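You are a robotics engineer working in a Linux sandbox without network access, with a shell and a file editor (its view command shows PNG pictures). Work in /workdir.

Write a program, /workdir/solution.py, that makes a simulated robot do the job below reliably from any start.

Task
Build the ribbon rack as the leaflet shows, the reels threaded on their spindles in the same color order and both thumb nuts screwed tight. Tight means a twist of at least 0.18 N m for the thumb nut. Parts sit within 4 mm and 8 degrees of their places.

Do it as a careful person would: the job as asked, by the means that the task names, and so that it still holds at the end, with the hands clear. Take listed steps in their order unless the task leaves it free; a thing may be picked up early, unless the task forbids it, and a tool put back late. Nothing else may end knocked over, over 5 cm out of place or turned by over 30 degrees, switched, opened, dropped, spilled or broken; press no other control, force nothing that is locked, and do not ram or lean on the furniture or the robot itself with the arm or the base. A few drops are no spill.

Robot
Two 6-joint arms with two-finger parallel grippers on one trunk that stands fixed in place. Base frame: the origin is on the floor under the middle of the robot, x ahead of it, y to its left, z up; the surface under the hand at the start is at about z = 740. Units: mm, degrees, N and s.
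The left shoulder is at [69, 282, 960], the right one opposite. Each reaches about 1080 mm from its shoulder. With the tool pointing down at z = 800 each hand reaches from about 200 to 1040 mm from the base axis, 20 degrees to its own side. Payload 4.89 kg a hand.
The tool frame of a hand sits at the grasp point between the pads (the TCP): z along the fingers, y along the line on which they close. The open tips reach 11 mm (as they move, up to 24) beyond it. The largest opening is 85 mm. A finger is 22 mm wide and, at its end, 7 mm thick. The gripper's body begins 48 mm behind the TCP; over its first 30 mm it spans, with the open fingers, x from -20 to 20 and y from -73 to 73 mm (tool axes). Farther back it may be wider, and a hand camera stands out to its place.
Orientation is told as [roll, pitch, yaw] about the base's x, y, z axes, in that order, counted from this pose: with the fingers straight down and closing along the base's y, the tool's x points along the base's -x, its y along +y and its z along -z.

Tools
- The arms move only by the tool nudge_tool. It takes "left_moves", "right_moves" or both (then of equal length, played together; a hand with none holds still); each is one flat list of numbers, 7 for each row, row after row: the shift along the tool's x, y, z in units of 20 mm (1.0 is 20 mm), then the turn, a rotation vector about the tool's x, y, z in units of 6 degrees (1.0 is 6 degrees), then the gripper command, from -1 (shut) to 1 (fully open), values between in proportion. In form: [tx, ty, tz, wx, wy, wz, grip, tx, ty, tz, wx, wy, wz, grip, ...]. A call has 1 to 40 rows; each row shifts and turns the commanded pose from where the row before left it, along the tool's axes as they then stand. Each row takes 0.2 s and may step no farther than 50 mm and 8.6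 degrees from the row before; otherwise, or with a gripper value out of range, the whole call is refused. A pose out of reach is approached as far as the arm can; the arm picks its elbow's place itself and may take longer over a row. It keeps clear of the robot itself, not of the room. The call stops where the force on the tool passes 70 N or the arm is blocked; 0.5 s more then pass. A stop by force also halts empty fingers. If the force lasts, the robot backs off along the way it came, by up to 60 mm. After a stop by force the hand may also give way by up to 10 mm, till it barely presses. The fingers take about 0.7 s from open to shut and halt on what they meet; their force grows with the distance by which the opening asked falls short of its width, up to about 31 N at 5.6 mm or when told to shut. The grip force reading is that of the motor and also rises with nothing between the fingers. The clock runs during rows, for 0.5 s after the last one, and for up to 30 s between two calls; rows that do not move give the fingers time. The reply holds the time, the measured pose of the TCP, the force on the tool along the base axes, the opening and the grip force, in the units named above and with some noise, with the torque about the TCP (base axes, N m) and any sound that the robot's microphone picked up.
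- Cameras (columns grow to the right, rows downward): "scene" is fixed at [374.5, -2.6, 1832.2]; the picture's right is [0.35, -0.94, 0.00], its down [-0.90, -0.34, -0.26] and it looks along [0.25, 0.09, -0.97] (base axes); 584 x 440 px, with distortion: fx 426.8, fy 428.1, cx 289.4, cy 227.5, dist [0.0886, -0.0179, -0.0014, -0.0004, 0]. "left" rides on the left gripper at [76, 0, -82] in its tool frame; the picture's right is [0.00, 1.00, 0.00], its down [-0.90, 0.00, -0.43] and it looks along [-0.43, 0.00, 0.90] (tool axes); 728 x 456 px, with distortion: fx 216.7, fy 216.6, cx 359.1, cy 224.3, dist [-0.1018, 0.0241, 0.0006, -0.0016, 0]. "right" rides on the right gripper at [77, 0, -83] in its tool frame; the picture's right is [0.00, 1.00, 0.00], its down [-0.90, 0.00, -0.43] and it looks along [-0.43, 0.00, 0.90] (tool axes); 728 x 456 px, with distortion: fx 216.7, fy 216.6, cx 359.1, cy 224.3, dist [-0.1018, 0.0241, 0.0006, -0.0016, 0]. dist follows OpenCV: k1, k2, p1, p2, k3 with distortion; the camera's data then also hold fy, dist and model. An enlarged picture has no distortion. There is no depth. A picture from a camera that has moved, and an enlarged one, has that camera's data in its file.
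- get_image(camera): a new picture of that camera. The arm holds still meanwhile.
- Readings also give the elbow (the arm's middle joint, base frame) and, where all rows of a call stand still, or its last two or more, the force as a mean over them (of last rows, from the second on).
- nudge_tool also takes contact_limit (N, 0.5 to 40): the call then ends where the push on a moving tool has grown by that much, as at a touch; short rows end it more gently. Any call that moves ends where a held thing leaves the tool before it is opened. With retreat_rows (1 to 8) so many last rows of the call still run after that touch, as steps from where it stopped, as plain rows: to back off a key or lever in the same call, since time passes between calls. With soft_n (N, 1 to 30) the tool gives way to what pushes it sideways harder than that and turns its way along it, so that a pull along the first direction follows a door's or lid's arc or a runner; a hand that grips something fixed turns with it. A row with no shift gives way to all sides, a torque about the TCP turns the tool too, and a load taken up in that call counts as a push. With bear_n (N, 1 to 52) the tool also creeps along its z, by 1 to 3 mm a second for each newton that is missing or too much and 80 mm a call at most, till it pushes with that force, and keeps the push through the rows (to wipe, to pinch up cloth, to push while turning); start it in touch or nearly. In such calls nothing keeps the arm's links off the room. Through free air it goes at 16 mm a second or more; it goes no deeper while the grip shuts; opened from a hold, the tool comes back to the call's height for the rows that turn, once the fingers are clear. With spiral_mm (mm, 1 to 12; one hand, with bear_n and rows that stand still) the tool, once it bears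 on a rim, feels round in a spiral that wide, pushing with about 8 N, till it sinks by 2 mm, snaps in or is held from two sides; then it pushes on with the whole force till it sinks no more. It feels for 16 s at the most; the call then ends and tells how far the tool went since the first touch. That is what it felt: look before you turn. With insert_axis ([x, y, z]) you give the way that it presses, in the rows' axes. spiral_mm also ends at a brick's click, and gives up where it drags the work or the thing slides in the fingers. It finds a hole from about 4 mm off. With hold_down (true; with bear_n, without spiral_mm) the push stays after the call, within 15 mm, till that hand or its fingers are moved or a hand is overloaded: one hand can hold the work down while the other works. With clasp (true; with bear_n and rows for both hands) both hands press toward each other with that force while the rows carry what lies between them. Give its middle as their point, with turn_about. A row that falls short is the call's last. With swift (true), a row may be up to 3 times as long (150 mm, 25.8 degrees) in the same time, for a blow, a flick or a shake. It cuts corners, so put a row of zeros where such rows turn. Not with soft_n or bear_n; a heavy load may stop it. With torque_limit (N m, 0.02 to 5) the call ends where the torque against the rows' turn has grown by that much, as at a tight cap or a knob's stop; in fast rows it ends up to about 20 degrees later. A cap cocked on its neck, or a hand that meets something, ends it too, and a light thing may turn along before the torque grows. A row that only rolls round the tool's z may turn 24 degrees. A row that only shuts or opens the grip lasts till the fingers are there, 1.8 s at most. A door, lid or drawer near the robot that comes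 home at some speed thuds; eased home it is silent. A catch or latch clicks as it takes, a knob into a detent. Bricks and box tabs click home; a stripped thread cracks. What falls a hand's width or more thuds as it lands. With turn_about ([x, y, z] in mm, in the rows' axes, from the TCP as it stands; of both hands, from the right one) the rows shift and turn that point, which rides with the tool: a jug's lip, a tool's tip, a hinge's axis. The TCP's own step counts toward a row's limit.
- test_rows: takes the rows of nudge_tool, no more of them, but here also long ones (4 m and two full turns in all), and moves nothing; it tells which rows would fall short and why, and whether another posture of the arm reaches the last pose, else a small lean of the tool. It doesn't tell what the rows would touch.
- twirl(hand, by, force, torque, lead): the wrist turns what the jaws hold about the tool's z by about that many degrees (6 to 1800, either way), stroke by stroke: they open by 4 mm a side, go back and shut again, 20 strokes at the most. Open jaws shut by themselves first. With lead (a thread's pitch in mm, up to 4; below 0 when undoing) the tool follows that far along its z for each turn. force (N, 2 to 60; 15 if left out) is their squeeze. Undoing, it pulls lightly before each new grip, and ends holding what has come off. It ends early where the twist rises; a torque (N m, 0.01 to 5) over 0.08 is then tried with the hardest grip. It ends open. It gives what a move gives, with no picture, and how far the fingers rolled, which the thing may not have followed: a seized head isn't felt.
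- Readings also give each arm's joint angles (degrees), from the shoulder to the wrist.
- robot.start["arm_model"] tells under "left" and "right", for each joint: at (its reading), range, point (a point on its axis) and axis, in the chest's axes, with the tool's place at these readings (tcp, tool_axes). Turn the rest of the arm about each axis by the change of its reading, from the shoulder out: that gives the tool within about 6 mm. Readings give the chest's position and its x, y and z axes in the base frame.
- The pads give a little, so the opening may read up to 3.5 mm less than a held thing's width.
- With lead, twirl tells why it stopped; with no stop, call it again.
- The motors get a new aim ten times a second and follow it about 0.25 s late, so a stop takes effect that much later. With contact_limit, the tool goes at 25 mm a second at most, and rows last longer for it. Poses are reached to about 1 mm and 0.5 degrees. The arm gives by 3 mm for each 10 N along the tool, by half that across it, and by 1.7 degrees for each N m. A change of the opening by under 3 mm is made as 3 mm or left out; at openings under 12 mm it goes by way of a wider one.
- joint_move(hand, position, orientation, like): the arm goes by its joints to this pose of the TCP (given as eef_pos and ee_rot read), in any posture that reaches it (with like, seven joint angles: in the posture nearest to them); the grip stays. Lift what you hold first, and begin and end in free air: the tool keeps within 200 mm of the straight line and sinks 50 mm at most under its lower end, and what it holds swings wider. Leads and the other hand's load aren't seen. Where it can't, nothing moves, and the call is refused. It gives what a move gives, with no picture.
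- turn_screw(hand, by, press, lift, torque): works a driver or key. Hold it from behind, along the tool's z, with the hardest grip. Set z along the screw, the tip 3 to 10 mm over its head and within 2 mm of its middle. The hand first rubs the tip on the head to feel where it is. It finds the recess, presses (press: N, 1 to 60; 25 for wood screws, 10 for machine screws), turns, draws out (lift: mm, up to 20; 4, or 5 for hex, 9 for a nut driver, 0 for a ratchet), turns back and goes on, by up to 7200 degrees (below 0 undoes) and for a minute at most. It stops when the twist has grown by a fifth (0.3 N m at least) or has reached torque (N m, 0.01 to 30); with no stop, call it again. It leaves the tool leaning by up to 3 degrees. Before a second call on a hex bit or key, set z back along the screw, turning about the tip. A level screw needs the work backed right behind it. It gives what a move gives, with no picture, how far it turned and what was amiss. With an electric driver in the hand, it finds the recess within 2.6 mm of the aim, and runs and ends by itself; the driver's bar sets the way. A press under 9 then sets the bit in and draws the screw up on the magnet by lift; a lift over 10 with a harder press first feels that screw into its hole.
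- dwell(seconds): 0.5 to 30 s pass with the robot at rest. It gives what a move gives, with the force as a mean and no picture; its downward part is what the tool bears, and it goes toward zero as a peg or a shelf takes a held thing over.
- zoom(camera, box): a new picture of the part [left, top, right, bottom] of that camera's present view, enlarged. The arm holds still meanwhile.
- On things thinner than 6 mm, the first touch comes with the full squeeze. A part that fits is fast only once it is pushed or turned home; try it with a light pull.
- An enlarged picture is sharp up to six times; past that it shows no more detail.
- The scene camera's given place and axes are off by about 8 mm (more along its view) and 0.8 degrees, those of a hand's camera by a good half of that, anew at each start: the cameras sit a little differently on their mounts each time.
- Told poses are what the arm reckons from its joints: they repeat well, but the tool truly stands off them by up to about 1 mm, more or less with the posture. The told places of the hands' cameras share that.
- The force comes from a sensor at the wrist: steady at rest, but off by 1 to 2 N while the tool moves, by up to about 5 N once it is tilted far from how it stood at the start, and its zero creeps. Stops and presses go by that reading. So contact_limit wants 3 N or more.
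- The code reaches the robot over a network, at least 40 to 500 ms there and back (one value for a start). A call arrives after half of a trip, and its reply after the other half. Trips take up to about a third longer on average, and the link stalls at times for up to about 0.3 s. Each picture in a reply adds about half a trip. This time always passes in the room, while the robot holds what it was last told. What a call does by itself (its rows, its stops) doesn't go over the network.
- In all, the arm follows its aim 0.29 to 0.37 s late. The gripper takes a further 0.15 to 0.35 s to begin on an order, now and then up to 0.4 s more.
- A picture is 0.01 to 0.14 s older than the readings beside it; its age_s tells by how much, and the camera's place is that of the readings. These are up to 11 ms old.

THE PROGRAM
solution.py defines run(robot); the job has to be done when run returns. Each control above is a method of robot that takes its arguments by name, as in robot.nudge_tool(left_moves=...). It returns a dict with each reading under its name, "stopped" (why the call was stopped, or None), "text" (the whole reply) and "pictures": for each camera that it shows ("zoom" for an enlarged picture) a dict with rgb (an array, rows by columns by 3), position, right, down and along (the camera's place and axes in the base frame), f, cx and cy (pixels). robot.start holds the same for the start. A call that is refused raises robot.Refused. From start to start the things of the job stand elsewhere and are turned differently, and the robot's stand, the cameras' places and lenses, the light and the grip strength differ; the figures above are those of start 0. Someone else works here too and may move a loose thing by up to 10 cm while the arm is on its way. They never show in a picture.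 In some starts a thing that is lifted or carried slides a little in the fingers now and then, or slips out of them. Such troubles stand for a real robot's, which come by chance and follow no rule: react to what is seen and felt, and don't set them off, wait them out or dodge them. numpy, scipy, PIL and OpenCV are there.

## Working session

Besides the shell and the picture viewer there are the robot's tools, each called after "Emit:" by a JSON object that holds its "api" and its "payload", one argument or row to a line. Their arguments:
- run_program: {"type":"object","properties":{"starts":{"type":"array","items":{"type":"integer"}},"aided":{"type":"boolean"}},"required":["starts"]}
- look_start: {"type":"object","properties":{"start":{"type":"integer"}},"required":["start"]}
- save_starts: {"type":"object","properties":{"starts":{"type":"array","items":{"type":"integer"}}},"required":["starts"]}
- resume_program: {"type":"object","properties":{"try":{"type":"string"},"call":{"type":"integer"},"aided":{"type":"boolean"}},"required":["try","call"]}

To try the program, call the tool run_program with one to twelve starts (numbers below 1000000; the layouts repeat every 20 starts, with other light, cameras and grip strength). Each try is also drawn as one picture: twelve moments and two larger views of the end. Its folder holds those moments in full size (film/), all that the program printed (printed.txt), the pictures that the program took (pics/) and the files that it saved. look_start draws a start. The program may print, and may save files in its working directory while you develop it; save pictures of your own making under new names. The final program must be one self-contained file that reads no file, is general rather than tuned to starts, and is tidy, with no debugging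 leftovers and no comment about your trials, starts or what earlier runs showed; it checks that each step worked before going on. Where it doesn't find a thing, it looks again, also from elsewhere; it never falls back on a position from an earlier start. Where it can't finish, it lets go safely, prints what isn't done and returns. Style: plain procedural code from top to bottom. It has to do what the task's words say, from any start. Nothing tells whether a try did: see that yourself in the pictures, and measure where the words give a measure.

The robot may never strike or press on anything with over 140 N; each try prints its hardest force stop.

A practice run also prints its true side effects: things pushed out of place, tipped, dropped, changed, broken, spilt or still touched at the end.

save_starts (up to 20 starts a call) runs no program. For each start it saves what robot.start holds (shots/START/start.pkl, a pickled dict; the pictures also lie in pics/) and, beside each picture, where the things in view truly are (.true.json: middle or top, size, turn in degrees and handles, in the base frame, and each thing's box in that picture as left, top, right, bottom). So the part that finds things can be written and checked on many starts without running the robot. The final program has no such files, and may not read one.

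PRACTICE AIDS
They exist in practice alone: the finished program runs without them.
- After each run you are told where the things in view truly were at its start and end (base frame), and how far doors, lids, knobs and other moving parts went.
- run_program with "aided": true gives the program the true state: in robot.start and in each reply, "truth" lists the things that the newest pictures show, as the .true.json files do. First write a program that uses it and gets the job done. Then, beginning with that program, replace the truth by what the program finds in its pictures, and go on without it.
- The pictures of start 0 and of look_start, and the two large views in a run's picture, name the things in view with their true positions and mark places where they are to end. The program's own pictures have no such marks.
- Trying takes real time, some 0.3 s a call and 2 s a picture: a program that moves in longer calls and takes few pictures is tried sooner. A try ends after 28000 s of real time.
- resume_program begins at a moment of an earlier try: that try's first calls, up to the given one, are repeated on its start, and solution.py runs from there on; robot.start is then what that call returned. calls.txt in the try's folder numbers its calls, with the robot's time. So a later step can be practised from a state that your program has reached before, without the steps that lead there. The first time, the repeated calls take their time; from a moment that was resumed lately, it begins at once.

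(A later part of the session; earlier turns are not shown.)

```bash
cd /workdir && cat src/30_vision.py src/35_search.py
```

```text
# ---------------------------------------------------------------- fitting shapes to pictures

# The brightness from which a picture's colours and edges are lost in glare.
WASHED_OUT = 222


def project(view, points):
    """Pixels of base-frame points."""
    p = apply(inverse(view["pose"]), points)
    xy = p[..., :2] / np.maximum(p[..., 2:], 1.0)
    x, y = np.clip(xy[..., 0], -3, 3), np.clip(xy[..., 1], -3, 3)
    k1, k2, p1, p2 = view["dist"][:4]
    r2 = x * x + y * y
    radial = 1 + k1 * r2 + k2 * r2 * r2
    u = x * radial + 2 * p1 * x * y + p2 * (r2 + 2 * x * x)
    v = y * radial + p1 * (r2 + 2 * y * y) + 2 * p2 * x * y
    return np.stack([view["cx"] + view["f"] * u, view["cy"] + view["fy"] * v], -1)


def in_picture(view, pixels, margin):
    height, width = view["image"].shape[:2]
    return np.all((pixels >= margin) & (pixels < np.array([width, height]) - 1 - margin), axis=-1)


def sample(view, pixels):
    """Colours at an array (rows, columns, 2) of pixels."""
    return cv2.remap(view["image"], pixels.astype(np.float32), None, cv2.INTER_LINEAR,
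                     borderMode=cv2.BORDER_REPLICATE)


def hidden(shape, points, eye, grow):
    """Which of the points the shape, grown by so much, hides from the eye (all in the shape's frame)."""
    ray = eye - points
    ray[np.abs(ray) < 1e-6] = 1e-6
    result = np.zeros(len(points), bool)
    for low, high in shape["boxes"]:
        a, b = (low - grow - points) / ray, (high + grow - points) / ray
        result |= np.maximum(np.minimum(a, b).max(1), 0) < np.minimum(np.maximum(a, b).min(1), 1)
    for axis, centre, radius, half in shape["rods"]:
        across = np.arange(3) != axis
        p, d = (points - centre)[:, across], ray[:, across]
        dd, pd = (d * d).sum(1), (p * d).sum(1)
        root = np.sqrt(np.maximum(pd * pd - dd * ((p * p).sum(1) - (radius + grow) ** 2), 0))
        a, b = [(centre[axis] + s * (half + grow) - points[:, axis]) / ray[:, axis] for s in (-1, 1)]
        enter = np.max([(-pd - root) / dd, np.minimum(a, b), np.zeros(len(p))], axis=0)
        leave = np.min([(-pd + root) / dd, np.maximum(a, b), np.ones(len(p))], axis=0)
        result |= enter < leave
    return result


def outline(shape, eye, spacing):
    """Points and directions along the edges that the shape shows to the eye, in the shape's frame."""
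    lines = list(shape["lines"])
    for a, b, radius in shape["wires"]:
        along = unit(b - a)
        toward = eye - a - along * (along @ (eye - a))
        cosine = radius / max(np.linalg.norm(toward), 1.05 * radius)
        for side in (-1, 1):
            flank = radius * (cosine * unit(toward) + side * np.sqrt(1 - cosine ** 2) * np.cross(along, unit(toward)))
            lines.append((a + flank, b + flank))
    points, directions = [], []
    for a, b in lines:
        count = max(2, int(3 * np.linalg.norm(b - a) ** 0.6 / spacing))
        points.append(a + np.outer((np.arange(count) + 1) / (count + 1), b - a))
        directions.append(np.tile(unit(b - a), (count, 1)))
    for axis, centre, radius in shape["rings"]:
        angle = np.linspace(0, 2 * np.pi, max(16, int(2 * np.pi * radius / spacing)), endpoint=False)
        u, v = np.eye(3)[(axis + 1) % 3], np.eye(3)[(axis + 2) % 3]
        points.append(centre + radius * (np.outer(np.cos(angle), u) + np.outer(np.sin(angle), v)))
        directions.append(np.outer(-np.sin(angle), u) + np.outer(np.cos(angle), v))
    points, directions = np.vstack(points), np.vstack(directions)
    seen = ~hidden(shape, points, eye, -0.15)
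    return points[seen], directions[seen]


def behind(view, points, blockers, grow):
    """Which base-frame points the camera's own gripper, the leaflet or the blockers (shape, pose) hide."""
    result = np.zeros(len(points), bool)
    for shape, pose in list(blockers) + view["blockers"]:
        back = inverse(pose)
        result |= hidden(shape, apply(back, points), apply(back, view["pose"][:3, 3]), grow)
    return result


def find_edges(view, shape, pose, reach, blockers=()):
    """For points on the shape's outline, the strongest picture edges within reach (mm) across it."""
    eye = apply(inverse(pose), view["pose"][:3, 3])
    points, directions = outline(shape, eye, shape["spacing"])
    pixels = project(view, apply(pose, points))
    tangent = project(view, apply(pose, points + 0.1 * directions)) - pixels
    scale = view["f"] / np.maximum(apply(inverse(view["pose"]) @ pose, points)[:, 2], 1.0)
    usable = in_picture(view, pixels, 3) & (np.linalg.norm(tangent, axis=1) > 0.025 * scale) & (scale < 40)
    usable &= ~behind(view, apply(pose, points), blockers, 0.8)
    if not usable.any():
        return None
    points, pixels, tangent, scale = points[usable], pixels[usable], unit(tangent[usable]), scale[usable]
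    normal = tangent[:, ::-1] * [1, -1]
    span = np.ceil(reach * np.median(scale)) + 2
    steps = np.arange(-span, span + 0.1, 0.5)
    across = pixels[:, None] + steps[:, None] * normal[:, None]
    profile = sum(sample(view, across + k * tangent[:, None]) for k in (-1.2, 0, 1.2)) / 3
    slope = np.linalg.norm(profile[:, 2:] - profile[:, :-2], axis=2)
    slope /= 0.4 + profile[:, 1:-1].max(2) / 160
    before, middle, after = slope[:, :-2], slope[:, 1:-1], slope[:, 2:]
    peak = np.where((middle > before) & (middle >= after) & (middle > 3.5), middle, 0)
    offset = steps[2:-2] + 0.25 * (after - before) / np.maximum(2 * middle - before - after, 1e-6)
    best = np.argsort(-peak, axis=1)[:, :4]
    peak, offset = np.take_along_axis(peak, best, 1), np.take_along_axis(offset, best, 1)
    offset[peak <= 0.2 * peak[:, :1]] = 1e4
    return {"points": points, "pixels": pixels, "normal": normal, "offset": offset, "scale": scale,
            "washed out": profile[:, np.abs(steps) <= 1].min(axis=(1, 2)) > WASHED_OUT}


def edge_errors(edges, view, pose):
    """How far (mm) each outline point lies from each of its picture edges."""
    moved = ((project(view, apply(pose, edges["points"])) - edges["pixels"]) * edges["normal"]).sum(1)
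    return (moved[:, None] - edges["offset"]) / edges["scale"][:, None]


def nearest(errors):
    return np.take_along_axis(errors, np.abs(errors).argmin(1)[:, None], 1)[:, 0]


def solve(arrange, spread, reach, blockers=()):
    """Finds the numbers q for which shapes fit their views best; arrange(q) lists (view, shape, pose).

    spread tells how far from zero each number is expected. Returns q and, for each entry of the list,
    which of its outline points lie on picture edges; several views may disagree a little."""
    q = np.zeros(len(spread))
    finest = 0.75 if len({id(view) for view, _, _ in arrange(q)}) > 1 else 0.5
    for stage in (reach, max(reach / 2, 2 * finest), 2 * finest):
        scene = arrange(q)
        found = [find_edges(view, shape, pose, stage,
                            [*blockers, *(other[1:] for other in scene if other[0] is view and other[2] is not pose)])
                 for view, shape, pose in scene]
        if sum(len(edges["points"]) for edges in found if edges) < 20:
            return q, [np.zeros(1)] * len(scene)

        def errors_at(numbers):
            return np.vstack([edge_errors(edges, view, pose)
                              for edges, (view, _, pose) in zip(found, arrange(numbers)) if edges])

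        errors = errors_at(q)
        slopes = np.stack([(errors_at(q + step) - errors)[:, 0] / 0.01 for step in 0.01 * np.eye(len(q))], 1)
        step = np.zeros(len(q))
        if stage == reach:
            step = best_jump(errors, slopes, np.array(spread), reach)
        for width in np.geomspace(max(stage / 2, finest), max(stage / 5, finest), 6):
            error = nearest(errors + (slopes @ step)[:, None])
            weight = np.maximum(1 - (error / width) ** 2, 0) ** 2 / width ** 2
            prior = 1 / np.square(spread)
            step -= np.linalg.solve(slopes.T @ (weight[:, None] * slopes) + np.diag(prior),
                                    slopes.T @ (weight * error) + prior * (q + step))
        q = q + step
    return q, [agreement(edges, view, pose, finest) if edges else np.zeros(0)
               for edges, (view, _, pose) in zip(found, arrange(q))]


def agreement(edges, view, pose, tolerance):
    """For each outline point, 1 if it lies on a picture edge, else 0; part of 1 where glare hides any edge."""
    on_edge = np.abs(nearest(edge_errors(edges, view, pose))) < np.maximum(tolerance, 0.8 / edges["scale"])
    return np.maximum(on_edge, 0.7 * edges["washed out"])


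def best_jump(errors, slopes, spread, reach):
    """A coarse search for the step that brings the most outline points onto picture edges."""
    random = np.random.default_rng(0)
    some = random.permutation(len(errors))[:200]
    errors, slopes = errors[some], slopes[some]
    size = np.minimum(spread, 0.5 * reach / np.maximum(np.abs(slopes).max(0), 1e-6))
    best = np.zeros((1, len(spread)))
    for narrow in (1.0, 0.5, 0.25):
        trials = np.vstack([best, np.repeat(best, 400 // len(best), 0)])
        trials[len(best):] += narrow * size * random.normal(size=trials[len(best):].shape)
        miss = np.abs(errors + (trials @ slopes.T)[:, :, None]).min(2)
        score = np.exp(-(miss / (0.25 * reach * narrow)) ** 2).mean(1) - 0.003 * ((trials / spread) ** 2).sum(1)
        best = trials[np.argsort(-score)[:8]]
    return best[0]


def fit(views, shape, pose, spread, reach=4.0, blockers=()):
    """Refines a pose; spread: how unsure its shifts (mm) and turns (degrees) are, along the shape's axes.

    Returns the pose and the share of the outline that fits."""
    free = np.flatnonzero(spread * shape["free"])

    def moved(q):
        six = np.zeros(6)
        six[free] = q
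        return pose @ frame(six[:3], six[3:])

    q, hits = solve(lambda q: [(view, shape, moved(q)) for view in views], np.array(spread, float)[free],
                    reach, blockers)
    return moved(q), np.concatenate(hits).mean()


# ---------------------------------------------------------------- searching a picture for a shape

# The size of a cell in a picture that is laid flat.
GRID = 1.25


def tint(view, colour):
    """How much redder than green, and greener than blue, a colour is than the mat."""
    return -np.diff(np.log(colour + 5) - world["mat colour"][view["hand"]], axis=-1)


def plan_view(view, height, centre, size, brass):
    """The picture laid flat at this height; returns its edges (weaker off brass, if asked) and its corner's place."""
    count = 4 * int(size / GRID / 2)
    corner = np.array([centre[0] - count * GRID / 2, centre[1] - count * GRID / 2, height])
    rows, columns = np.mgrid[:count, :count]
    points = corner + GRID * np.stack([columns, rows, 0 * rows], -1)
    pixels = project(view, points)
    coarse = points[::4, ::4].reshape(-1, 3)
    clear = ~behind(view, coarse, (), 3.0) & (apply(inverse(view["pose"]), coarse)[:, 2] > 20)
    clear = np.kron(clear.reshape(count // 4, -1), np.ones((4, 4))) * in_picture(view, pixels, 2)
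    colours = sample(view, pixels)
    if brass:
        clear *= np.clip(5 * cv2.dilate(tint(view, colours)[..., 1], np.ones((5, 5))) - 1.6, 0.55, 1)
    flat = np.log(colours + 25)
    slope = cv2.Sobel(flat, -1, 1, 0, scale=1 / 8) + 1j * cv2.Sobel(flat, -1, 0, 1, scale=1 / 8)
    doubled = (slope ** 2).sum(2)
    edges = doubled / (np.abs(doubled) + 0.035 ** 2) * clear
    return [part.astype(np.float32) for part in (edges.real, edges.imag)], corner


def search(view, shape, stance, height, centre, size, yaws, band=1.5):
    """The best places (score, pose) for the shape as the stance turns it, by its edges within a band at this height."""
    edges, corner = plan_view(view, height, centre, size, shape is SHAPES["hoop"])
    eye = view["pose"][:3, 3] - (*centre[:2], height) if band > 2 else np.array([0.01, 0.02, 3000])
    scores = []
    for yaw in yaws:
        pose = spin(z=yaw) @ stance
        points, directions = outline(shape, apply(inverse(pose), eye), 1.0)
        points, ahead = apply(pose, points), apply(pose, points + directions)
        near = np.abs(points[:, 2]) < band
        points, ahead = ((eye + (p - eye) * eye[2] / (eye[2] - p[:, 2:])) @ [1, 1j, 0]
                         for p in (points[near], ahead[near]))
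        level = np.abs(ahead - points) > 0.5
        cells, directions = np.rint(points[level] / GRID), (ahead - points)[level]
        half = int(np.abs(cells).max()) + 1
        stencil = np.zeros((2 * half + 1, 2 * half + 1), complex)
        np.add.at(stencil, (cells.imag.astype(int) + half, cells.real.astype(int) + half),
                  -(directions / np.abs(directions)) ** 2 / len(cells))
        scores.append(sum(cv2.filter2D(field, -1, part.astype(np.float32), borderType=cv2.BORDER_CONSTANT)
                          for field, part in zip(edges, (stencil.real, stencil.imag))))
    best, which = np.max(scores, 0), np.argmax(scores, 0)
    rows, columns = np.nonzero((best == cv2.dilate(best, np.ones((17, 17)))) & (best > 0.25))
    order = np.argsort(-best[rows, columns])[:80]
    return [(best[r, c], frame(corner + GRID * np.array([c, r, 0]), (0, 0, yaws[which[r, c]])) @ stance)
            for r, c in zip(rows[order], columns[order])]


def colour_at(view, pose, points):
    """The median colour at these points of a thing, or None if they are out of sight."""
    points = apply(pose, points)
    pixels = project(view, points)
    seen = in_picture(view, pixels, 1) & ~behind(view, points, (), 1.0)
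    return np.median(sample(view, pixels[seen][None])[0], 0) if seen.any() else None


def circle(radius, z=0.0):
    angle = np.linspace(0, 2 * np.pi, 36, endpoint=False)
    return np.stack([radius * np.cos(angle), radius * np.sin(angle), z + 0 * angle], 1)
```

```bash
cd /workdir && cat src/50_survey.py
```

```text
# ---------------------------------------------------------------- finding the things

def leanings(hand, point):
    """Ever larger turns about the point, that bring a hand over it toward its shoulder or off the wall."""
    outward = unit((point - world["shoulder"][hand]) * [1, 1, 0])
    return [about(point, lean * np.cross(way, (0, 0, 1))) for lean in range(0, 56, 4)
            for way in (outward, (0, -1, 0), unit(outward - (0, 1, 0)))]


def viewpoint(hand, point, away, yaw=0.0, pitch=0.0, slant=10.0, tilt=(0, 0, 0)):
    """A pose over all the things to look at the point from; it leans as far as the arm's reach asks."""
    gripper = gripper_points(world["opening"][hand])
    for leaning in leanings(hand, point):
        for more in range(0, 200, 10):
            pose = leaning @ about(point, tilt) @ looking_at(point, away + more, yaw, pitch, slant)
            if pose[2, 3] > world["mat"] + 130 and off_fixtures(apply(pose, gripper)) > 25:
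                if reachable(hand, pose):
                    return pose
                break
    raise Setback(f"the {hand} hand cannot look at {np.round(point)}")


def park(hand):
    """Takes the hand out of the other one's way."""
    goal = hand_pose((430, SIGN[hand] * 390, world["mat"] + 240))
    if distance(world["aim"][hand], goal) > 5:
        travel(hand, goal, world["mat"] + 170)


def seek_base(view, height, centre, size, yaws):
    """The best place (score, pose) for the base, which an uncalibrated camera may show well off its height."""
    hits = [hit for off in range(-24, 25, 8)
            for hit in search(view, SHAPES["base"], np.eye(4), height + off, centre, size, yaws)[:1]]
    return max(hits, key=lambda hit: hit[0], default=(0, None))


def spot_base():
    """The rough pose of the base, from the first pictures or else from new ones."""
    views, top = list(world["lens"].values()), world["mat"] + 22
    for place in (None, (650, 100), (650, -150), (500, 0), (800, 0), (650, 350), (650, -400)):
        if place:
            hand = "left" if place[1] >= 0 else "right"
            park(OTHER[hand])
            travel(hand, viewpoint(hand, (*place, world["mat"]), 400), world["mat"] + 240)
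            views = [take_picture(hand)]
        yaws = np.arange(-180, 180, 3) if place else np.arange(-20, 21, 2)
        score, pose = max((seek_base(view, top, view["tool"][:2, 3] + (80, 0), 400, yaws) for view in views),
                          key=lambda hit: hit[0])
        if score > (0.5 if place else 0.58):
            return shift(z=top - pose[2, 3]) @ pose
    raise Setback("the base is nowhere to be seen")


def calibrate(hand, base):
    """Finds how the hand's camera truly sits, from views of the base. Returns the base's pose."""
    shape = SHAPES["base"]
    corners = [corner for corner, _ in shape["lines"][:4]]
    world["correction"][hand] = np.eye(4)
    views, seen = [], []
    for away, yaw, pitch in ((330, 0, 8), (230, 0, -22), (240, -80, 20), (225, 0, 12), (240, 80, 20), (235, 80, -15)):
        travel(hand, viewpoint(hand, base[:3, 3], away, SIGN[hand] * yaw, pitch), base[2, 3] + 120)
        view = close_up(hand, apply(base, corners), 20)
        score, pose = seek_base(view, base[2, 3], base[:2, 3], 180, yaw_of(base) + np.arange(-4, 5))
        if score:
            pose, share = fit([view], shape, pose, (4, 4, 8, 0.5, 0.5, 1), 8)
            pose, share = fit([view], shape, pose, (2, 2, 2, 0.5, 0.5, 0.5), 3)
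            if share > 0.7:
                views.append(view)
                seen.append(pose)
    if len(views) < 5:
        raise Setback(f"the {hand} camera did not see the base well")

    def arrange(q):
        pose = base @ frame(q[6:9], (0, 0, q[9]))
        return [(view, shape, view["pose"] @ inverse(view["pose"] @ frame(q[:3], q[3:6])) @ pose) for view in views]

    def misfit(q):
        return np.ravel([apply(entry[2], corners) - apply(fitted, corners) for entry, fitted in zip(arrange(q), seen)])

    rough = least_squares(misfit, np.zeros(10)).x
    fine, hits = solve(lambda q: arrange(rough + q), [2, 2, 3, 0.4, 0.4, 0.4, 2, 2, 2, 0.5], 3)
    if np.concatenate(hits).mean() < 0.8:
        raise Setback(f"the views of the {hand} camera do not agree")
    q = rough + fine
    world["correction"][hand] = frame(q[:3], q[3:6])
    return base @ frame(q[6:9], (0, 0, q[9]))


def gap_to(shape, pose, points):
    """The distance from the nearest of the points to the shape's solids (below zero inside)."""
    points = apply(inverse(pose), points)
    beyond = [np.maximum(low - points, points - high) for low, high in shape["boxes"]]
    for axis, centre, radius, half in shape["rods"]:
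        offset = points - centre
        beyond.append(np.stack([np.linalg.norm(np.delete(offset, axis, 1), axis=1) - radius,
                                np.abs(offset[:, axis]) - half], 1))
    return min((np.linalg.norm(np.maximum(b, 0), axis=1) + np.minimum(b.max(1), 0)).min() for b in beyond)


def core_points(shape):
    """A few points well inside the shape's solids."""
    points = [low + k * (high - low) for low, high in shape["boxes"] for k in (0.3, 0.5, 0.7)]
    for axis, centre, radius, half in shape["rods"]:
        size = np.where(np.arange(3) == axis, half, radius)
        points += [centre + 0.6 * size * way for way in np.vstack([np.eye(3), -np.eye(3)])]
    return np.array(points)


def hull_points(shape):
    """The corners of boxes round the shape's solids."""
    boxes = list(shape["boxes"])
    for axis, centre, radius, half in shape["rods"] + [(*ring, 0) for ring in shape["rings"]]:
        size = np.where(np.arange(3) == axis, half, radius)
        boxes.append((centre - size, centre + size))
    return np.array([np.where(corner, low, high) for low, high in boxes for corner in np.ndindex(2, 2, 2)])


def rack_parts():
    """Shapes and poses of the base and of what is built onto it."""
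    return [piece for kind, place, reels in [("base", np.eye(4), {}), *world["built"].values()]
            for piece in pieces(kind, world["base"] @ place, reels)]


def pieces(kind, pose, reels):
    """Shapes and poses of a part and of the reels (colour: the x of its middle) that hang on it."""
    return [(SHAPES[kind], pose)] + [(SHAPES["reel"], shift(z=-1.5) @ pose @ shift(x + 11) @ spin(y=90))
                                     for x in reels.values()]


def held_parts(*hands):
    """Shapes and poses of what these hands hold."""
    return [piece for hand, part in world["held"].items() if part and hand in hands
            for piece in pieces(part["kind"], read_pose(hand) @ part["grip"], part["reels"])]


def threaded():
    """The colours of the reels that hang on a spindle, in the rack or in a hand."""
    loads = [reels for _, _, reels in world["built"].values()]
    loads += [part["reels"] for part in world["held"].values() if part]
    return [colour for reels in loads for colour in reels]


def over_base(point):
    return gap_to(SHAPES["base"], world["base"], [(*point[:2], world["base"][2, 3])]) < 15


def on_rack(point):
    return over_base(point) and point[2] > world["base"][2, 3]


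def in_rack(points, depth):
    """Whether any of the points lies that deep inside a part of the rack."""
    return any(gap_to(shape, place, points) < -depth for shape, place in rack_parts())


def outside_rack(kind, pose):
    """Whether such a part could be at this pose without being built in or set on a stud, or inside another."""
    taken = [place for shape, place in rack_parts() if shape is SHAPES[kind]]
    if kind == "nut" and pose[2, 2] > 0.98:
        taken += [world["base"] @ place for _, place in world["started"].values()]
    return not in_rack(apply(pose, core_points(SHAPES[kind])), 2) and all(distance(at, pose) > 15 for at in taken)


def in_holder(thing):
    """Whether a thing stands in the holder that it came in."""
    pose = thing["pose"]
    return (thing["kind"] in HOLDERS and pose[2, 2] > 0.9 and pose[2, 3] > world["mat"] + 13
            and distance(pose, world["base"]) > 130)


def ribbon_misfit(views, pose):
    """How far a reel's ring is from each ribbon colour, by the light it takes from the reel's least glaring white."""
    seen = [(colour_at(view, pose, circle(10.5)), colour_at(view, pose, circle(20))) for view in views]
    seen = [pair for pair in seen if pair[0] is not None and pair[1] is not None]
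    if not seen:
        return None
    white, ring = min(seen, key=lambda pair: max(pair[0].max(), 235))
    taken = 1 - (ring + 1) / (white + 1)
    return {name: np.hypot(np.linalg.norm(unit(taken) - unit(1 - np.array(colour))),
                           0.4 * (np.linalg.norm(taken) - np.linalg.norm(1 - np.array(colour))))
            for name, colour in RIBBONS.items()}


def looks_like(kind, view, pose):
    """Whether the colours at this pose suit such a part, or are too washed out to tell."""
    along = np.linspace(-1, 1, 9)[:, None] * [1, 0, 0]
    body = core_points(SHAPES[kind])
    probes = {"reel": (circle(10.5), circle(20)), "hoop": (35 * along,) * 2,
              "nut": (circle(8.5, -4.7), circle(0.8, -14 * (pose[2, 2] < 0))),
              "spindle": (np.vstack([30 * along + (50, 0, 0), 30 * along - (50, 0, 0)]), 10 * along)}
    first, second = (colour_at(view, pose, points) for points in probes.get(kind, (body, body)))
    if first is None or second is None:
        return False
    if second.min() > WASHED_OUT or kind not in ("reel", "nut") and second.max() > 248:
        return True
    red, yellow = tint(view, first)
    if kind == "reel" and pose[2, 2] < 0.5:
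        before, ribbon, after = (colour_at(view, shift(z=26) @ pose, 5 * along + (x, 0, -11)) for x in (-42, 0, 42))
        return all(beside is not None and np.abs(np.log((beside + 8) / (ribbon + 8))).max() > 0.25
                   for beside in (before, after)) if ribbon is not None else False
    if kind == "reel":
        return (first / (second + 1)).max() > 1.06
    if kind == "nut":
        return red + yellow > 0.7 or (abs(pose[2, 2]) > 0.5 and first.sum() > 1.1 * second.sum())
    if kind == "spindle":
        return first[1] > 1.15 * second[1] and tint(view, second).sum() > 0.25
    if kind == "keeper":
        return red > 0.1 and red > 0.7 * yellow
    return red + yellow > (0.3 if kind == "hoop" else 0.15)


def shows_face(view, pose):
    """Whether the view shows a reel's face at this pose: a white ring all round inside a coloured one."""
    cosine = unit(apply(inverse(pose), view["pose"][:3, 3]) + (0, 0, 11))[2]
    white, ring = (sample(view, project(view, apply(pose, circle(radius, -22 * (cosine < 0))))[None])[0].min(1)
                   for radius in (10.5, 20))
    return abs(cosine) > 0.25 and np.percentile(white, 25) > 1.08 * np.percentile(ring, 75)


def over_mat(view, points):
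    """The share of these points under which the view shows the mat's colour."""
    colours = sample(view, project(view, points * [1, 1, 0] + [0, 0, world["mat"]])[None])[0]
    return np.mean(tint(view, colours).sum(1) < 0.25)


def in_own_axes(attitude, spread):
    """Turns a spread along some axes into one along the axes of a thing that has this attitude among them."""
    return np.sqrt(np.square(np.reshape(spread, (2, 3))) @ attitude[:3, :3] ** 2).ravel()


def settle(views, shape, pose, blockers):
    """Fits a shape that rests on the mat, on the table beside it or on something else, level or leaning.

    Returns the share of its outline that fits, less a doubt about odd ways to rest, its pose and that pose's spread."""
    hull = apply(pose, hull_points(shape)) - pose[:3, 3]
    on_mat = over_mat(views[0], pose[:3, 3] + hull + 9 * unit(hull * [1, 1, 0])) > 0.8
    sight, stereo = unit(pose[:3, 3] - views[0]["pose"][:3, 3]), len(views) > 1
    level, leaning, steep = (in_own_axes(spin(z=-yaw_of(pose)) @ pose, spread) for spread in (LEVEL, LEANING, STEEP))
    trials = [(0, level, 0)] + [(8, level, 0.02), (4, leaning, 0.07)] * (stereo or not on_mat)
    trials += [(-3, leaning, 0.1), (-12, leaning, 0.1)] + [(sink, steep, 0.1) for sink in (-10, 8)] * stereo
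    if 0.1 < abs(pose[2, 2]) < 0.9:
        trials = [(sink, leaning, 0.07) for sink in (0, 5, -5)]
    best = (0, None, None)
    for sink, spread, doubt in trials:
        if best[0] < (0.88 if sink > 0 or stereo else 0.7) - doubt:
            fitted = frame(sight * sink / -sight[2]) @ pose
            if spread is steep:
                for reach in (14, 8):
                    fitted, _ = fit(views, shape, fitted, steep, reach, blockers)
                spread = leaning
            fitted, share = fit(views, shape, fitted, spread, 4, blockers)
            best = max(best, (share - doubt, fitted, spread), key=lambda trial: trial[0])
    for _ in range(2 * (stereo and best[0] > 0.5 and (best[2] is leaning or best[0] < 0.8))):
        fitted, share = fit(views, shape, best[1], 2 * leaning, 4, blockers)
        best = max(best, (share - 0.07, fitted, leaning), key=lambda trial: trial[0])
    return best


def out_of_sight(view, shape, pose):
    """The share of a shape's outline that lies behind the rack or outside the view."""
    points = apply(pose, outline(shape, apply(inverse(pose), view["pose"][:3, 3]), 3.0)[0])
    return np.mean(behind(view, points, rack_parts(), 0.8) | ~in_picture(view, project(view, points), 3))


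def candidates(view, kind, stance, floor, centre, size):
    """The likeliest places (score, pose) of such a part in this stance on a floor, within the square."""
    attitude, height, band, yaws = stance
    shape = SHAPES[kind]
    count = 1 if band < 2 else int(np.ceil(size / 60))
    steps = (2 * np.arange(count) + 1 - count) * size / count
    hits = [hit for x in steps for y in steps for hit in search(
        view, shape, attitude, floor + height, centre[:2] + (x, y), size / count + 30 * (count > 1), yaws, band)]
    hits = [(score, pose) for score, pose in sorted(hits, key=lambda hit: -hit[0])
            if score > 0.4 and looks_like(kind, view, pose) and outside_rack(kind, pose)
            and (floor == world["mat"] or over_base(apply(pose, core_points(shape).mean(0))))]
    return [hit for hit in hits if hit[0] > 0.5 * hits[0][0]][:10 if kind == "reel" and band < 2 else 4]


def detect(views, kind, centre, size, as_delivered=False):
    """The things of this kind that the views show within the square around the centre, the surest first."""
    view, base, found = views[0], world["base"][:3, 3], []
    areas = [(world["mat"], centre, size)]
    if not as_delivered and np.abs(centre[:2] - base[:2]).max() < size + 80:
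        floors = (base[2], base[2] + RACK_HEIGHT) if world["built"] else (base[2],)
        areas += [(floor, centre, size) if size < 130 else (floor, base, 130) for floor in floors]
    for stance in STANCES[kind][:1 if as_delivered else None]:
        for score, pose in (hit for area in areas for hit in candidates(view, kind, stance, *area)):
            share, pose, spread = settle(views, SHAPES[kind], pose, rack_parts())
            if share < 0.35 or not outside_rack(kind, pose):
                continue
            faced = kind == "reel" and any(shows_face(each, pose) for each in views)
            share += 0.12 * faced - 0.6 * max(out_of_sight(view, SHAPES[kind], pose) - 0.2, 0)
            if share > 0.47 and (faced or kind != "reel" or pose[2, 2] > 0.6):
                slant = np.hypot(*unit(pose[:3, 3] - view["pose"][:3, 3])[:2])
                found.append({"kind": kind, "pose": pose, "spread": spread, "share": share, "reels": {},
                              "score": (score + 3 * share) / 4 - 0.1 * slant, "views": views[:2 * len(views) - 2],
                              "misfit": ribbon_misfit(views, pose) if kind == "reel" and pose[2, 2] > 0.6 else None})
    return sorted(found, key=lambda thing: -thing["score"])


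def overlap(thing, other):
    return any(gap_to(SHAPES[a["kind"]], a["pose"], apply(b["pose"], core_points(SHAPES[b["kind"]]))) < 2
               for a, b in ((thing, other), (other, thing)))


def remember(found):
    """Adds things to those that lie about; one gives way to a surer one of its kind, or a much surer other one."""
    kept = []
    for thing in sorted(world["things"] + found, key=lambda thing: -thing["score"]):
        rivals = [other for other in kept if other["kind"] == thing["kind"] or other["score"] > thing["score"] + 0.12]
        if thing["score"] > 0.5 and not any(overlap(thing, other) for other in rivals):
            kept.append(thing)
    world["things"] = kept


def sight_fixture(view, kind, centre):
    """The likeliest place (share, pose) behind the base for the leaflet's stand or the tub."""
    shape, (attitude, height, band, yaws) = SHAPES[kind], FIXTURES[kind]
    hits = search(view, shape, attitude, world["mat"] + height, centre, 520, yaws, band)
    fits = []
    for pose in [pose for _, pose in hits if pose[0, 3] > world["base"][0, 3] + 140][:15]:
        for loose in (3, 1):
            pose, share = fit([view], shape, pose, loose * in_own_axes(attitude, (5, 5, 1, 0.2, 0.3, 1)), 10 * loose)
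        fits.append((share - out_of_sight(view, shape, pose), pose))
    return max(fits, key=lambda trial: trial[0], default=(0, None))


def find_fixtures(hand):
    """Looks for the leaflet's stand and the tub, from one spot after another."""
    for spot in FIXTURE_SPOTS:
        point = world["base"][:3, 3] + (*spot, 60)
        travel(hand, viewpoint(hand, point, 480, 0, -28), world["mat"] + 240)
        view = take_picture(hand)
        for kind in [kind for kind in FIXTURES if kind not in world["fixtures"]]:
            share, pose = sight_fixture(view, kind, point)
            if share > 0.8:
                world["fixtures"][kind] = pose
        if len(world["fixtures"]) == len(FIXTURES):
            return


def survey(hand, spot, kinds, as_delivered=False):
    """Looks down on this spot (from the base's middle) for things of these kinds."""
    point = world["base"][:3, 3] + (*spot, -22)
    make_room(hand, point)
    travel(hand, viewpoint(hand, point, 320, 0, 10), world["mat"] + 150)
    view = take_picture(hand)
    found = [thing for kind in kinds for thing in detect([view], kind, point + (-30, 0, 0), 250, as_delivered)]
    # Only a setback can have left a loose part on the rack.
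    remember([thing for thing in found if world["retrying"] or not on_rack(middle_of(thing))])


def make_room(hand, point):
    """Sends the other hand aside if it is near the point."""
    other = OTHER[hand]
    pose = world["aim"][other]
    short = 290 - SIGN[other] * (pose[1, 3] - point[1])
    if short > 0 and not world["held"][other]:
        park(other)
        pose = world["aim"][other]
        short = 290 - SIGN[other] * (pose[1, 3] - point[1])
    aside = [shift(y=SIGN[other] * way) @ pose for way in np.arange(short, 0, -20)]
    aside = [pose for pose in aside if reachable(other, pose)]
    if aside:
        move(other, aside[0], step=30)


def on_rim(thing):
    return thing["kind"] in ("reel", "nut") and abs(thing["pose"][2, 2]) < 0.71


def middle_of(thing):
    return apply(thing["pose"], hull_points(SHAPES[thing["kind"]]).mean(0))


def tries_at(thing):
    """How often a look at this thing's place has come to nothing since the last part was gripped."""
    return sum(np.linalg.norm(place - middle_of(thing)) < 20 for place in world["tried"])


def likeliest(kind, colour, least=0.0):
    """The known thing that most likely is the part asked for, or None; one that has fallen goes before its twin."""
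    things = [thing for thing in world["things"] if thing["kind"] == kind and tries_at(thing) < 3]
    if colour:
        lying = [thing for thing in things if thing["misfit"]]
        wanted = [name for name in RIBBONS if name not in threaded()]
        costs = np.array([[thing["misfit"][name] - thing["score"] for name in wanted] for thing in lying])
        pairs = zip(*linear_sum_assignment(costs.reshape(len(lying), len(wanted))))
        things = [lying[i] for i, j in pairs if wanted[j] == colour] or [t for t in things if not t["misfit"]]

    def promise(thing):
        fallen = any(np.linalg.norm(place - middle_of(thing)) < 130 for place in world["fallen"])
        return thing["score"] - 0.1 * on_rim(thing) - 0.08 * tries_at(thing) + 0.3 * (fallen and not in_holder(thing))

    return max((thing for thing in things if promise(thing) > least), key=promise, default=None)


def forget(thing):
    world["things"] = [other for other in world["things"] if other is not thing]


def examine(hand, thing):
    """A close look at a thing, from above and from across it, and from elsewhere on another try.

    Returns the thing as it is, or None if it is not there."""
    kind, along, tries = thing["kind"], thing["pose"][:3, 0], tries_at(thing)
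    hull = apply(thing["pose"], hull_points(SHAPES[kind]))
    point, size = hull.mean(0), np.ptp(hull, axis=0).max()
    heading = arm_state(hand, hand_pose(point))[0] + 40 * SIGN[hand] * (tries == 2)
    inward = np.sign(np.cross(along, (0, 0, 1)) @ (np.array([0, 0.5 * world["shoulder"][hand][1], 0]) - point))
    forget(thing)
    world["tried"].append(point)
    make_room(hand, point)
    views = []
    for tilt in ((28, -20, 36)[tries] * inward * along, (0, 0, 0)):
        travel(hand, viewpoint(hand, point, 140 + 0.5 * size, heading, 8, 5, tilt), world["mat"] + 135)
        views.insert(0, close_up(hand, hull, 18 + 8 * tries))
    found = []
    for order in (views, views[::-1]):
        if not found or found[0]["share"] < 0.95:
            found += [other for other in detect(order, kind, point, 25 + 0.5 * size)
                      if other["share"] > 0.72 - 0.03 * tries and np.linalg.norm((middle_of(other) - point)[:2]) < 22]
            found = sorted(found, key=lambda other: -other["share"])[:1]
    if not found or on_rim(found[0]) and abs(found[0]["pose"][:3, 0] @ along) < 0.7:
        remember(found or detect([take_picture(hand)], kind, point, 150))
        return None
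    if not on_rim(found[0]):
        world["tried"].pop()
    world["things"] = [other for other in world["things"] if not overlap(other, found[0])] + found
    return found[0]


def room_at(points, spared):
    """The distance from these points to the nearest thing but the spared one; the fixtures get a wider berth."""
    parts = [(SHAPES[thing["kind"]], thing["pose"]) for thing in world["things"]
             if thing is not spared and thing["score"] > 0.65] + world["holders"] + rack_parts()
    low = points[points[:, 2] < max(world["mat"] + 115, points[0, 2] + 1)]
    return min([gap_to(*part, low) for part in parts if np.linalg.norm(part[1][:3, 3] - low[0]) < 250]
               + [off_fixtures(points) - 8])


def locate(kind, colour, choose_hand):
    """Finds a part that lies ready to be gripped, and looks at it closely. Returns the hand that looked and it.

    It tries the places that it knows, then surveys the table spot by spot, and at last tries the doubtful places."""
    left_free = not world["held"]["left"]
    surveys = [(spot, 0.62, 3) for spot in SEARCH_SPOTS if left_free or spot[1] <= 200]
    for spot, least, looks in [(None, 0.5, 6), *surveys, (None, 0.35, 10)]:
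        if spot:
            survey("left" if left_free and spot[1] > -60 else "right", spot, [kind])
        for _ in range(looks):
            known = likeliest(kind, colour, least)
            if not known:
                break
            hand = choose_hand(middle_of(known))
            thing = examine(hand, known)
            if thing and on_rim(thing):
                lay_flat(hand, thing)
            elif thing and (not colour or thing is likeliest(kind, colour)):
                return hand, thing
    world["tried"] = []
    raise Setback(f"no {colour + ' ' if colour else ''}{kind} was found", weight=4)


def find_base(hand, yaw=0.0):
    """Measures the base anew, from above, with whatever the hand holds."""
    shape = SHAPES["base"]
    corners = [corner for corner, _ in shape["lines"][:4]]
    for _ in range(3):
        base = world["base"]
        point = apply(base, (-10, 0, 0))
        make_room(hand, point)
        pose = viewpoint(hand, point, 265, yaw_of(base) + yaw, 0, 2 if world["held"][hand] else 10)
        travel(hand, pose, world["mat"] + 185, step=30)
        view = close_up(hand, apply(base, corners), 12)
        blockers = rack_parts()[1:] + held_parts(hand)
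        base, share = fit([view], shape, base, (2, 2, 0.7, 0, 0, 0.7), 5, blockers)
        if share > 0.72:
            world["base"] = base
            return view
        hits = search(take_picture(hand), shape, np.eye(4), base[2, 3], base[:2, 3], 290,
                      yaw_of(base) + np.arange(-60, 61, 2))
        if hits:
            world["base"] = hits[0][1]
    raise Setback("the base cannot be made out")
```

```bash
cd /workdir && cat src/60_handling.py
```

```text
# ---------------------------------------------------------------- picking and placing

def grip_pose(kind, roll, yaw, pitch, end=1):
    """The tool's pose in the frame of a part that it grips."""
    width, _, (x, y, z) = GRIPS[kind][roll]
    return frame((end * x, y, z), (roll, 0, 0)) @ hand_pose((0, 0, 0), yaw, pitch) @ shift(z=-tip_depth(width))


def gets_to(hand, places, grip):
    """Whether the hand can bring a part in this grip to one of the places, if there are any."""
    return not places or any(reachable(hand, place @ grip, shift(z=50) @ place @ grip) for place in places)


def spare_grips(kind, roll):
    """Grips (cost, pose) anywhere along a part and at any lean, good enough to move it to a free spot."""
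    width, _, (_, y, z) = GRIPS[kind][roll]
    yaws = (0, 180) if kind in SPARE_SPOTS else range(0, 360, 30)
    leans = min(24, 500 / (width + 8)) * np.linspace(-1, 1, 5)
    grips = []
    for x, yaw, pitch, lean in product(SPARE_SPOTS.get(kind, [0]), yaws, (-20, 0, 20), leans):
        tips = hand_pose((0, 0, (width / 2 + 10) * np.radians(abs(lean))), yaw, pitch) @ spin(x=lean)
        grips.append(((abs(x) + abs(pitch) + 2 * abs(lean)) / 20,
                      frame((x, y, z), (roll, 0, 0)) @ tips @ shift(z=-tip_depth(width))))
    return grips


def fingertips(pose, opening):
    return apply(pose, [(0, side * (opening / 2 + 4), tip_depth(opening)) for side in (-1, 1)])


def choose_grip(hand, thing, grips, opening):
    """Of the grips (cost, pose in the thing's frame) a handy one or None, and the room that the fingers have in it."""
    options, gripper = [(np.inf, None, -np.inf)], gripper_points(opening)
    for cost, grip in grips:
        pose = thing["pose"] @ grip
        if reachable(hand, pose, shift(z=60) @ pose):
            points, tips = apply(pose, gripper), fingertips(pose, opening)
            blocked = sum(np.linalg.norm(tips - tip, axis=1).min() < 12 for tip in world["blocked"])
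            room = min(room_at(points, thing), 8) - 3 * blocked
            sunk = world["mat"] + 1 - points[:, 2].min()
            if sunk > 0:
                cost += 8 * over_mat(thing["views"][0], points[points[:, 2] < world["mat"] + 4]) + max(sunk - 8, 0)
            cost += wrist_roll(hand, pose) / 60 + 6 * abs(pose[2, 1]) - room - 2 * min(room, 0)
            options.append((cost, grip, room))
    return min(options, key=lambda option: option[0])[1:]


def grasp(hand, thing, roll, grip, leeway=0.0):
    """Shuts the fingers on a thing and checks that they hold it; a round thing gets its x along the pads."""
    width, opening, _ = GRIPS[thing["kind"]][roll]
    set_opening(hand, 0)
    if not max(width - 4.5 - leeway, 1.5) < read_gap(hand) < width + 2.5 + leeway:
        set_opening(hand, opening)
        raise Setback(f"the fingers missed the {thing['kind']}")
    if not SHAPES[thing["kind"]]["free"][5]:
        grip = spin(z=-yaw_of(grip @ spin(y=180))) @ grip
    world["held"][hand] = dict(thing, roll=roll, grip=inverse(grip), gap=read_gap(hand), setbacks=0)


def pick(hand, thing, grips, roll=0):
    """Takes a thing that has been examined, and lifts it; one that is hemmed in is only moved to a free spot."""
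    kind, shape = thing["kind"], SHAPES[thing["kind"]]
    width, opening, spot = GRIPS[kind][roll]
    thing["score"] -= 0.1
    grip, room = choose_grip(hand, thing, grips, opening)
    hemmed_in = room < -3 and not on_rim(thing) and (bool(world["blocked"]) or not in_holder(thing))
    if hemmed_in:
        grip, _ = choose_grip(hand, thing, spare_grips(kind, roll), opening)
    if grip is None or in_rack(apply(thing["pose"] @ grip, gripper_points(opening)), 5):
        world["tried"].append(middle_of(thing))
        raise Setback(f"the {kind} is out of the {hand} hand's reach")
    up = (thing["pose"] @ spin(x=roll))[:3, 2]
    hull = apply(thing["pose"], hull_points(shape))
    depth = (hull @ up).max() - apply(thing["pose"], spot) @ up
    world["opening"][hand] = min(opening + 20 * (room > 3), 85)
    travel(hand, frame((depth + 24) * up) @ thing["pose"] @ grip, world["mat"] + 135)
    near = close_up(hand, hull, 6)
    blockers = rack_parts() + world["holders"] + pieces(kind, thing["pose"], thing["reels"])[1:]
    pose, _ = fit(thing["views"] + [near], shape, thing["pose"], thing["spread"], 4, blockers)
    if fit([near], shape, pose, (0.7, 0.7, 0.3, 0, 0, 0), 2, blockers)[1] < 0.5:
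        raise Setback(f"the {kind} is no longer where it was")
    floor = np.clip(apply(pose, hull_points(shape))[:, 2].min(), world["mat"] - 8, world["mat"])
    sunk = floor + 0.8 - apply(pose @ grip, gripper_points(width))[:, 2].min()
    grip = inverse(pose) @ shift(z=max(sunk, 0)) @ pose @ grip
    goal = world["aim"][hand] @ inverse(near["tool"]) @ pose @ grip
    world["opening"][hand] = opening
    move(hand, frame((depth + 8) * up) @ goal)
    short = feel(hand, goal, 6)
    if short > max(0.3 * depth, 2.5):
        world["blocked"] += list(fingertips(goal, opening))
        raise Setback(f"the fingers met something on the way to the {kind}")
    if short:
        move(hand, shift(z=1.2) @ world["aim"][hand])
    grasp(hand, dict(thing, pose=pose), roll, inverse(pose) @ read_pose(hand), 8 * hemmed_in)
    forget(thing)
    world.update(blocked=[], tried=[], fallen=[])
    if in_holder(thing):
        world["holders"].append((HOLDERS[kind], pose))
    move(hand, shift(z=30) @ world["aim"][hand], step=12)
    if hemmed_in:
        put_down(hand)
        raise Setback(f"the {kind} was hemmed in")


def fit_held(views, part, pose, spread, reach, blockers):
    """Fits a held part, and the reels that may slide along it; the other arm may place them a little differently.

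    Returns the share that fits, the part's pose in each view, the reels and their shares."""
    free = np.flatnonzero(SHAPES[part["kind"]]["free"])
    foreign = [view["hand"] != views[0]["hand"] for view in views]

    def unpack(q):
        six = np.zeros(6)
        six[free] = q[:len(free)]
        reels = {colour: x + slid for (colour, x), slid in zip(part["reels"].items(), q[len(free):])}
        return [shift(*q[-3:] * other) @ pose @ frame(six[:3], six[3:]) for other in foreign], reels

    def arrange(q):
        poses, reels = unpack(q)
        return [(view, *piece) for view, at in zip(views, poses) for piece in pieces(part["kind"], at, reels)]

    spreads = [*spread[free]] + [max(reach / 2, 1.5)] * len(part["reels"]) + [ARMS_APART] * 3 * any(foreign)
    q, hits = solve(arrange, spreads, reach, blockers)
    count = 1 + len(part["reels"])
    shares = {colour: np.concatenate(hits[k::count] + [[0.6]]).mean() for k, colour in enumerate(part["reels"], 1)}
    return (np.concatenate(hits).mean(), *unpack(q), shares)


def measure_held(hand, both=False):
    """Finds how the held part sits in the fingers now, with one camera or both.

    Returns the part's pose; with both cameras, as the other arm reckons it."""
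    part = world["held"][hand]
    hull = np.vstack([apply(pose, hull_points(shape)) for shape, pose in held_parts(hand)])
    views = [close_up(camera, hull, 8) for camera in (hand, OTHER[hand])[:1 + both]]
    tool, depth = views[0]["tool"], -GRIPS[part["kind"]][0][2][2]
    trials = [(0, 2, 0.15, 0), (0, 4, 1, 0.04), (0, 9, 3, 0.06)]
    trials += [(slid, 6, 2, 0.08) for slid in (*range(9, depth, 7), -9)]
    best = (0.55, None)
    for slid, reach, loose, doubt in trials[both:]:
        if best[0] < (0.94 if both else 0.88) - doubt:
            along, sway = 0.6 if part["kind"] == "spindle" else 2.5, 3 if part["kind"] == "hoop" else 0.7
            give = (along * loose, 1, 2.5 * loose, sway, 3 * loose, 1)
            share, *result = fit_held(views, part, tool @ shift(z=slid) @ part["grip"], in_own_axes(part["grip"], give),
                                      reach, views[0]["blockers"] + held_parts(OTHER[hand]))
            best = max(best, (share - doubt, (loose, *result)), key=lambda trial: trial[0])
    if not best[1]:
        raise Setback(f"the {part['kind']} cannot be made out in the fingers")
    loose, poses, _, part["seen"] = best[1]
    if part["kind"] == "reel":
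        part["misfit"] = ribbon_misfit(views, poses[0])
    if loose >= 1:
        part["grip"] = inverse(tool) @ poses[0]
    return poses[-1]


def line_up(hand, target, tolerance, both=False):
    """Brings the held part to the target pose, by what the cameras show. Returns the pose that it has then."""
    part = world["held"][hand]
    hull = hull_points(SHAPES[part["kind"]])
    move(hand, target @ inverse(part["grip"]), step=20, turn=7)
    for attempt in range(4):
        pose = measure_held(hand, both)
        error = apply(target, hull) - apply(pose, hull)
        if attempt == 3 or np.all(np.abs(error) < tolerance):
            return pose
        goal = target @ inverse(pose) @ world["aim"][hand]
        move(hand, shift(z=3) @ goal, goal, step=10)


def lower(hand, pose, seat, limit=5.0):
    """Lowers the held part from its pose till it rests. Returns how far over the seat it came to rest."""
    start = read_pose(hand)[2, 3]
    drop = pose[2, 3] - seat[2, 3]
    feel(hand, shift(z=-drop - 2.5) @ world["aim"][hand], limit, 1.3)
    return drop - (start - read_pose(hand)[2, 3])


def let_go(hand, rise=45.0):
    """Opens the fingers round the held part and draws them straight back."""
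    part, world["held"][hand] = world["held"][hand], None
    set_opening(hand, GRIPS[part["kind"]][part["roll"]][1])
    move(hand, world["aim"][hand] @ shift(z=-rise), step=15)


def feel_round(hand, width):
    """Bears on the rim that the held part has caught on and feels round for the way in. Returns how far it sank."""
    start = read_pose(hand)
    play(hand, [world["aim"][hand]] * 2, bear_n=4, spiral_mm=width, insert_axis=(-start[2, :3]).tolist())
    return start[2, 3] - read_pose(hand)[2, 3]


def insert(hand, seat, hover, tolerance=(0.7, 0.6, 1.5)):
    """Lowers the held part into its seat from so high above it, and feels round for the way in where it catches."""
    for width in (2, 3):
        high = lower(hand, line_up(hand, shift(z=hover) @ seat, tolerance), seat)
        if high >= 4:
            high -= feel_round(hand, width)
        if high < 4:
            return
        move(hand, shift(z=hover - high + 2) @ world["aim"][hand], step=10)
    raise Setback(f"the {world['held'][hand]['kind']} does not go home")


def carry(hand, target):
    """Carries the held part over the rack to above the target."""
    part = world["held"][hand]
    hang = read_pose(hand)[2, 3] - min(apply(pose, hull_points(shape))[:, 2].min() for shape, pose in held_parts(hand))
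    make_room(hand, target[:3, 3])
    travel(hand, target @ inverse(part["grip"]), world["mat"] + 112 + max(hang, 25), step=30)


def ways_of(kind):
    return ANY_WAY if kind in ("nut", "reel") else EITHER_WAY


def facing(hand, place, turns):
    """Of a place's equal attitudes (turns), the one that suits the hand with the part as it is held."""
    grip = inverse(world["held"][hand]["grip"])
    options = [place @ turn for turn in turns if gets_to(hand, [place @ turn], grip)]
    if not options:
        raise Setback(f"the {hand} hand does not reach the place")
    return min(options, key=lambda pose: wrist_roll(hand, pose @ grip))


def gauge(hand):
    """Measures the held part with both cameras, the other hand's looking at its flank."""
    other = OTHER[hand]
    pose = facing(hand, frame(world["base"][:3, 3] + (-120, 0, 135)), EITHER_WAY)
    carry(hand, pose)
    travel(other, viewpoint(other, pose[:3, 3], 290, 0, 8, 8, (-50 * SIGN[other], 0, 0)), world["mat"] + 200, step=30)
    measure_held(hand, both=True)
    park(other)


def put_down(hand):
    """Lays the held part on a free spot of the mat; one that stood on its rim is tilted, so that it settles flat."""
    part = world["held"][hand]
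    attitude = hand_pose((0, 0, 0), 0, 40) @ part["grip"] if on_rim(part) else spin(x=-part["roll"])
    hull = np.vstack([apply(pose, hull_points(shape)) for shape, pose in pieces(part["kind"], attitude, part["reels"])])
    turns = [turn @ attitude for turn in ways_of(part["kind"])]

    def merit(place):
        return (gets_to(hand, [place @ turn for turn in turns], inverse(part["grip"])),
                min(room_at(apply(place, np.vstack([hull, hull / 2])), None), 60))

    places = [frame(world["base"][:3, 3] + (x, SIGN[hand] * y, -22 - hull[:, 2].min()), (0, 0, yaw))
              for x, y, yaw in product(range(-130, 40, 20), range(190, 380, 20), range(0, 180, 30))]
    rest = facing(hand, max(places, key=merit), turns)
    carry(hand, shift(z=110) @ rest)
    feel(hand, shift(z=-12) @ rest @ inverse(part["grip"]), 5)
    let_go(hand)
    world["things"].append(dict(part, pose=rest, views=[], score=1.0))
    world["offered"].clear()


def lay_flat(hand, thing):
    """Takes a reel or a nut that stands on its rim across that rim, and lays it down, its top up if it can."""
    pose = thing["pose"]
    thing["pose"] = pose @ spin(z=np.degrees(np.arctan2(-pose[2, 0], pose[2, 1])))
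    grips = [((pitch + abs(lean)) / 10, spin(z=lean) @ grip_pose(thing["kind"], -90, yaw, pitch))
             for yaw in (90, 270) for pitch in (-25, -12, 0) for lean in range(-24, 25, 12)]
    pick(hand, thing, [(cost + 4 * (thing["kind"] == "nut" and grip[2, 0] < 0), grip) for cost, grip in grips], -90)
    put_down(hand)
```

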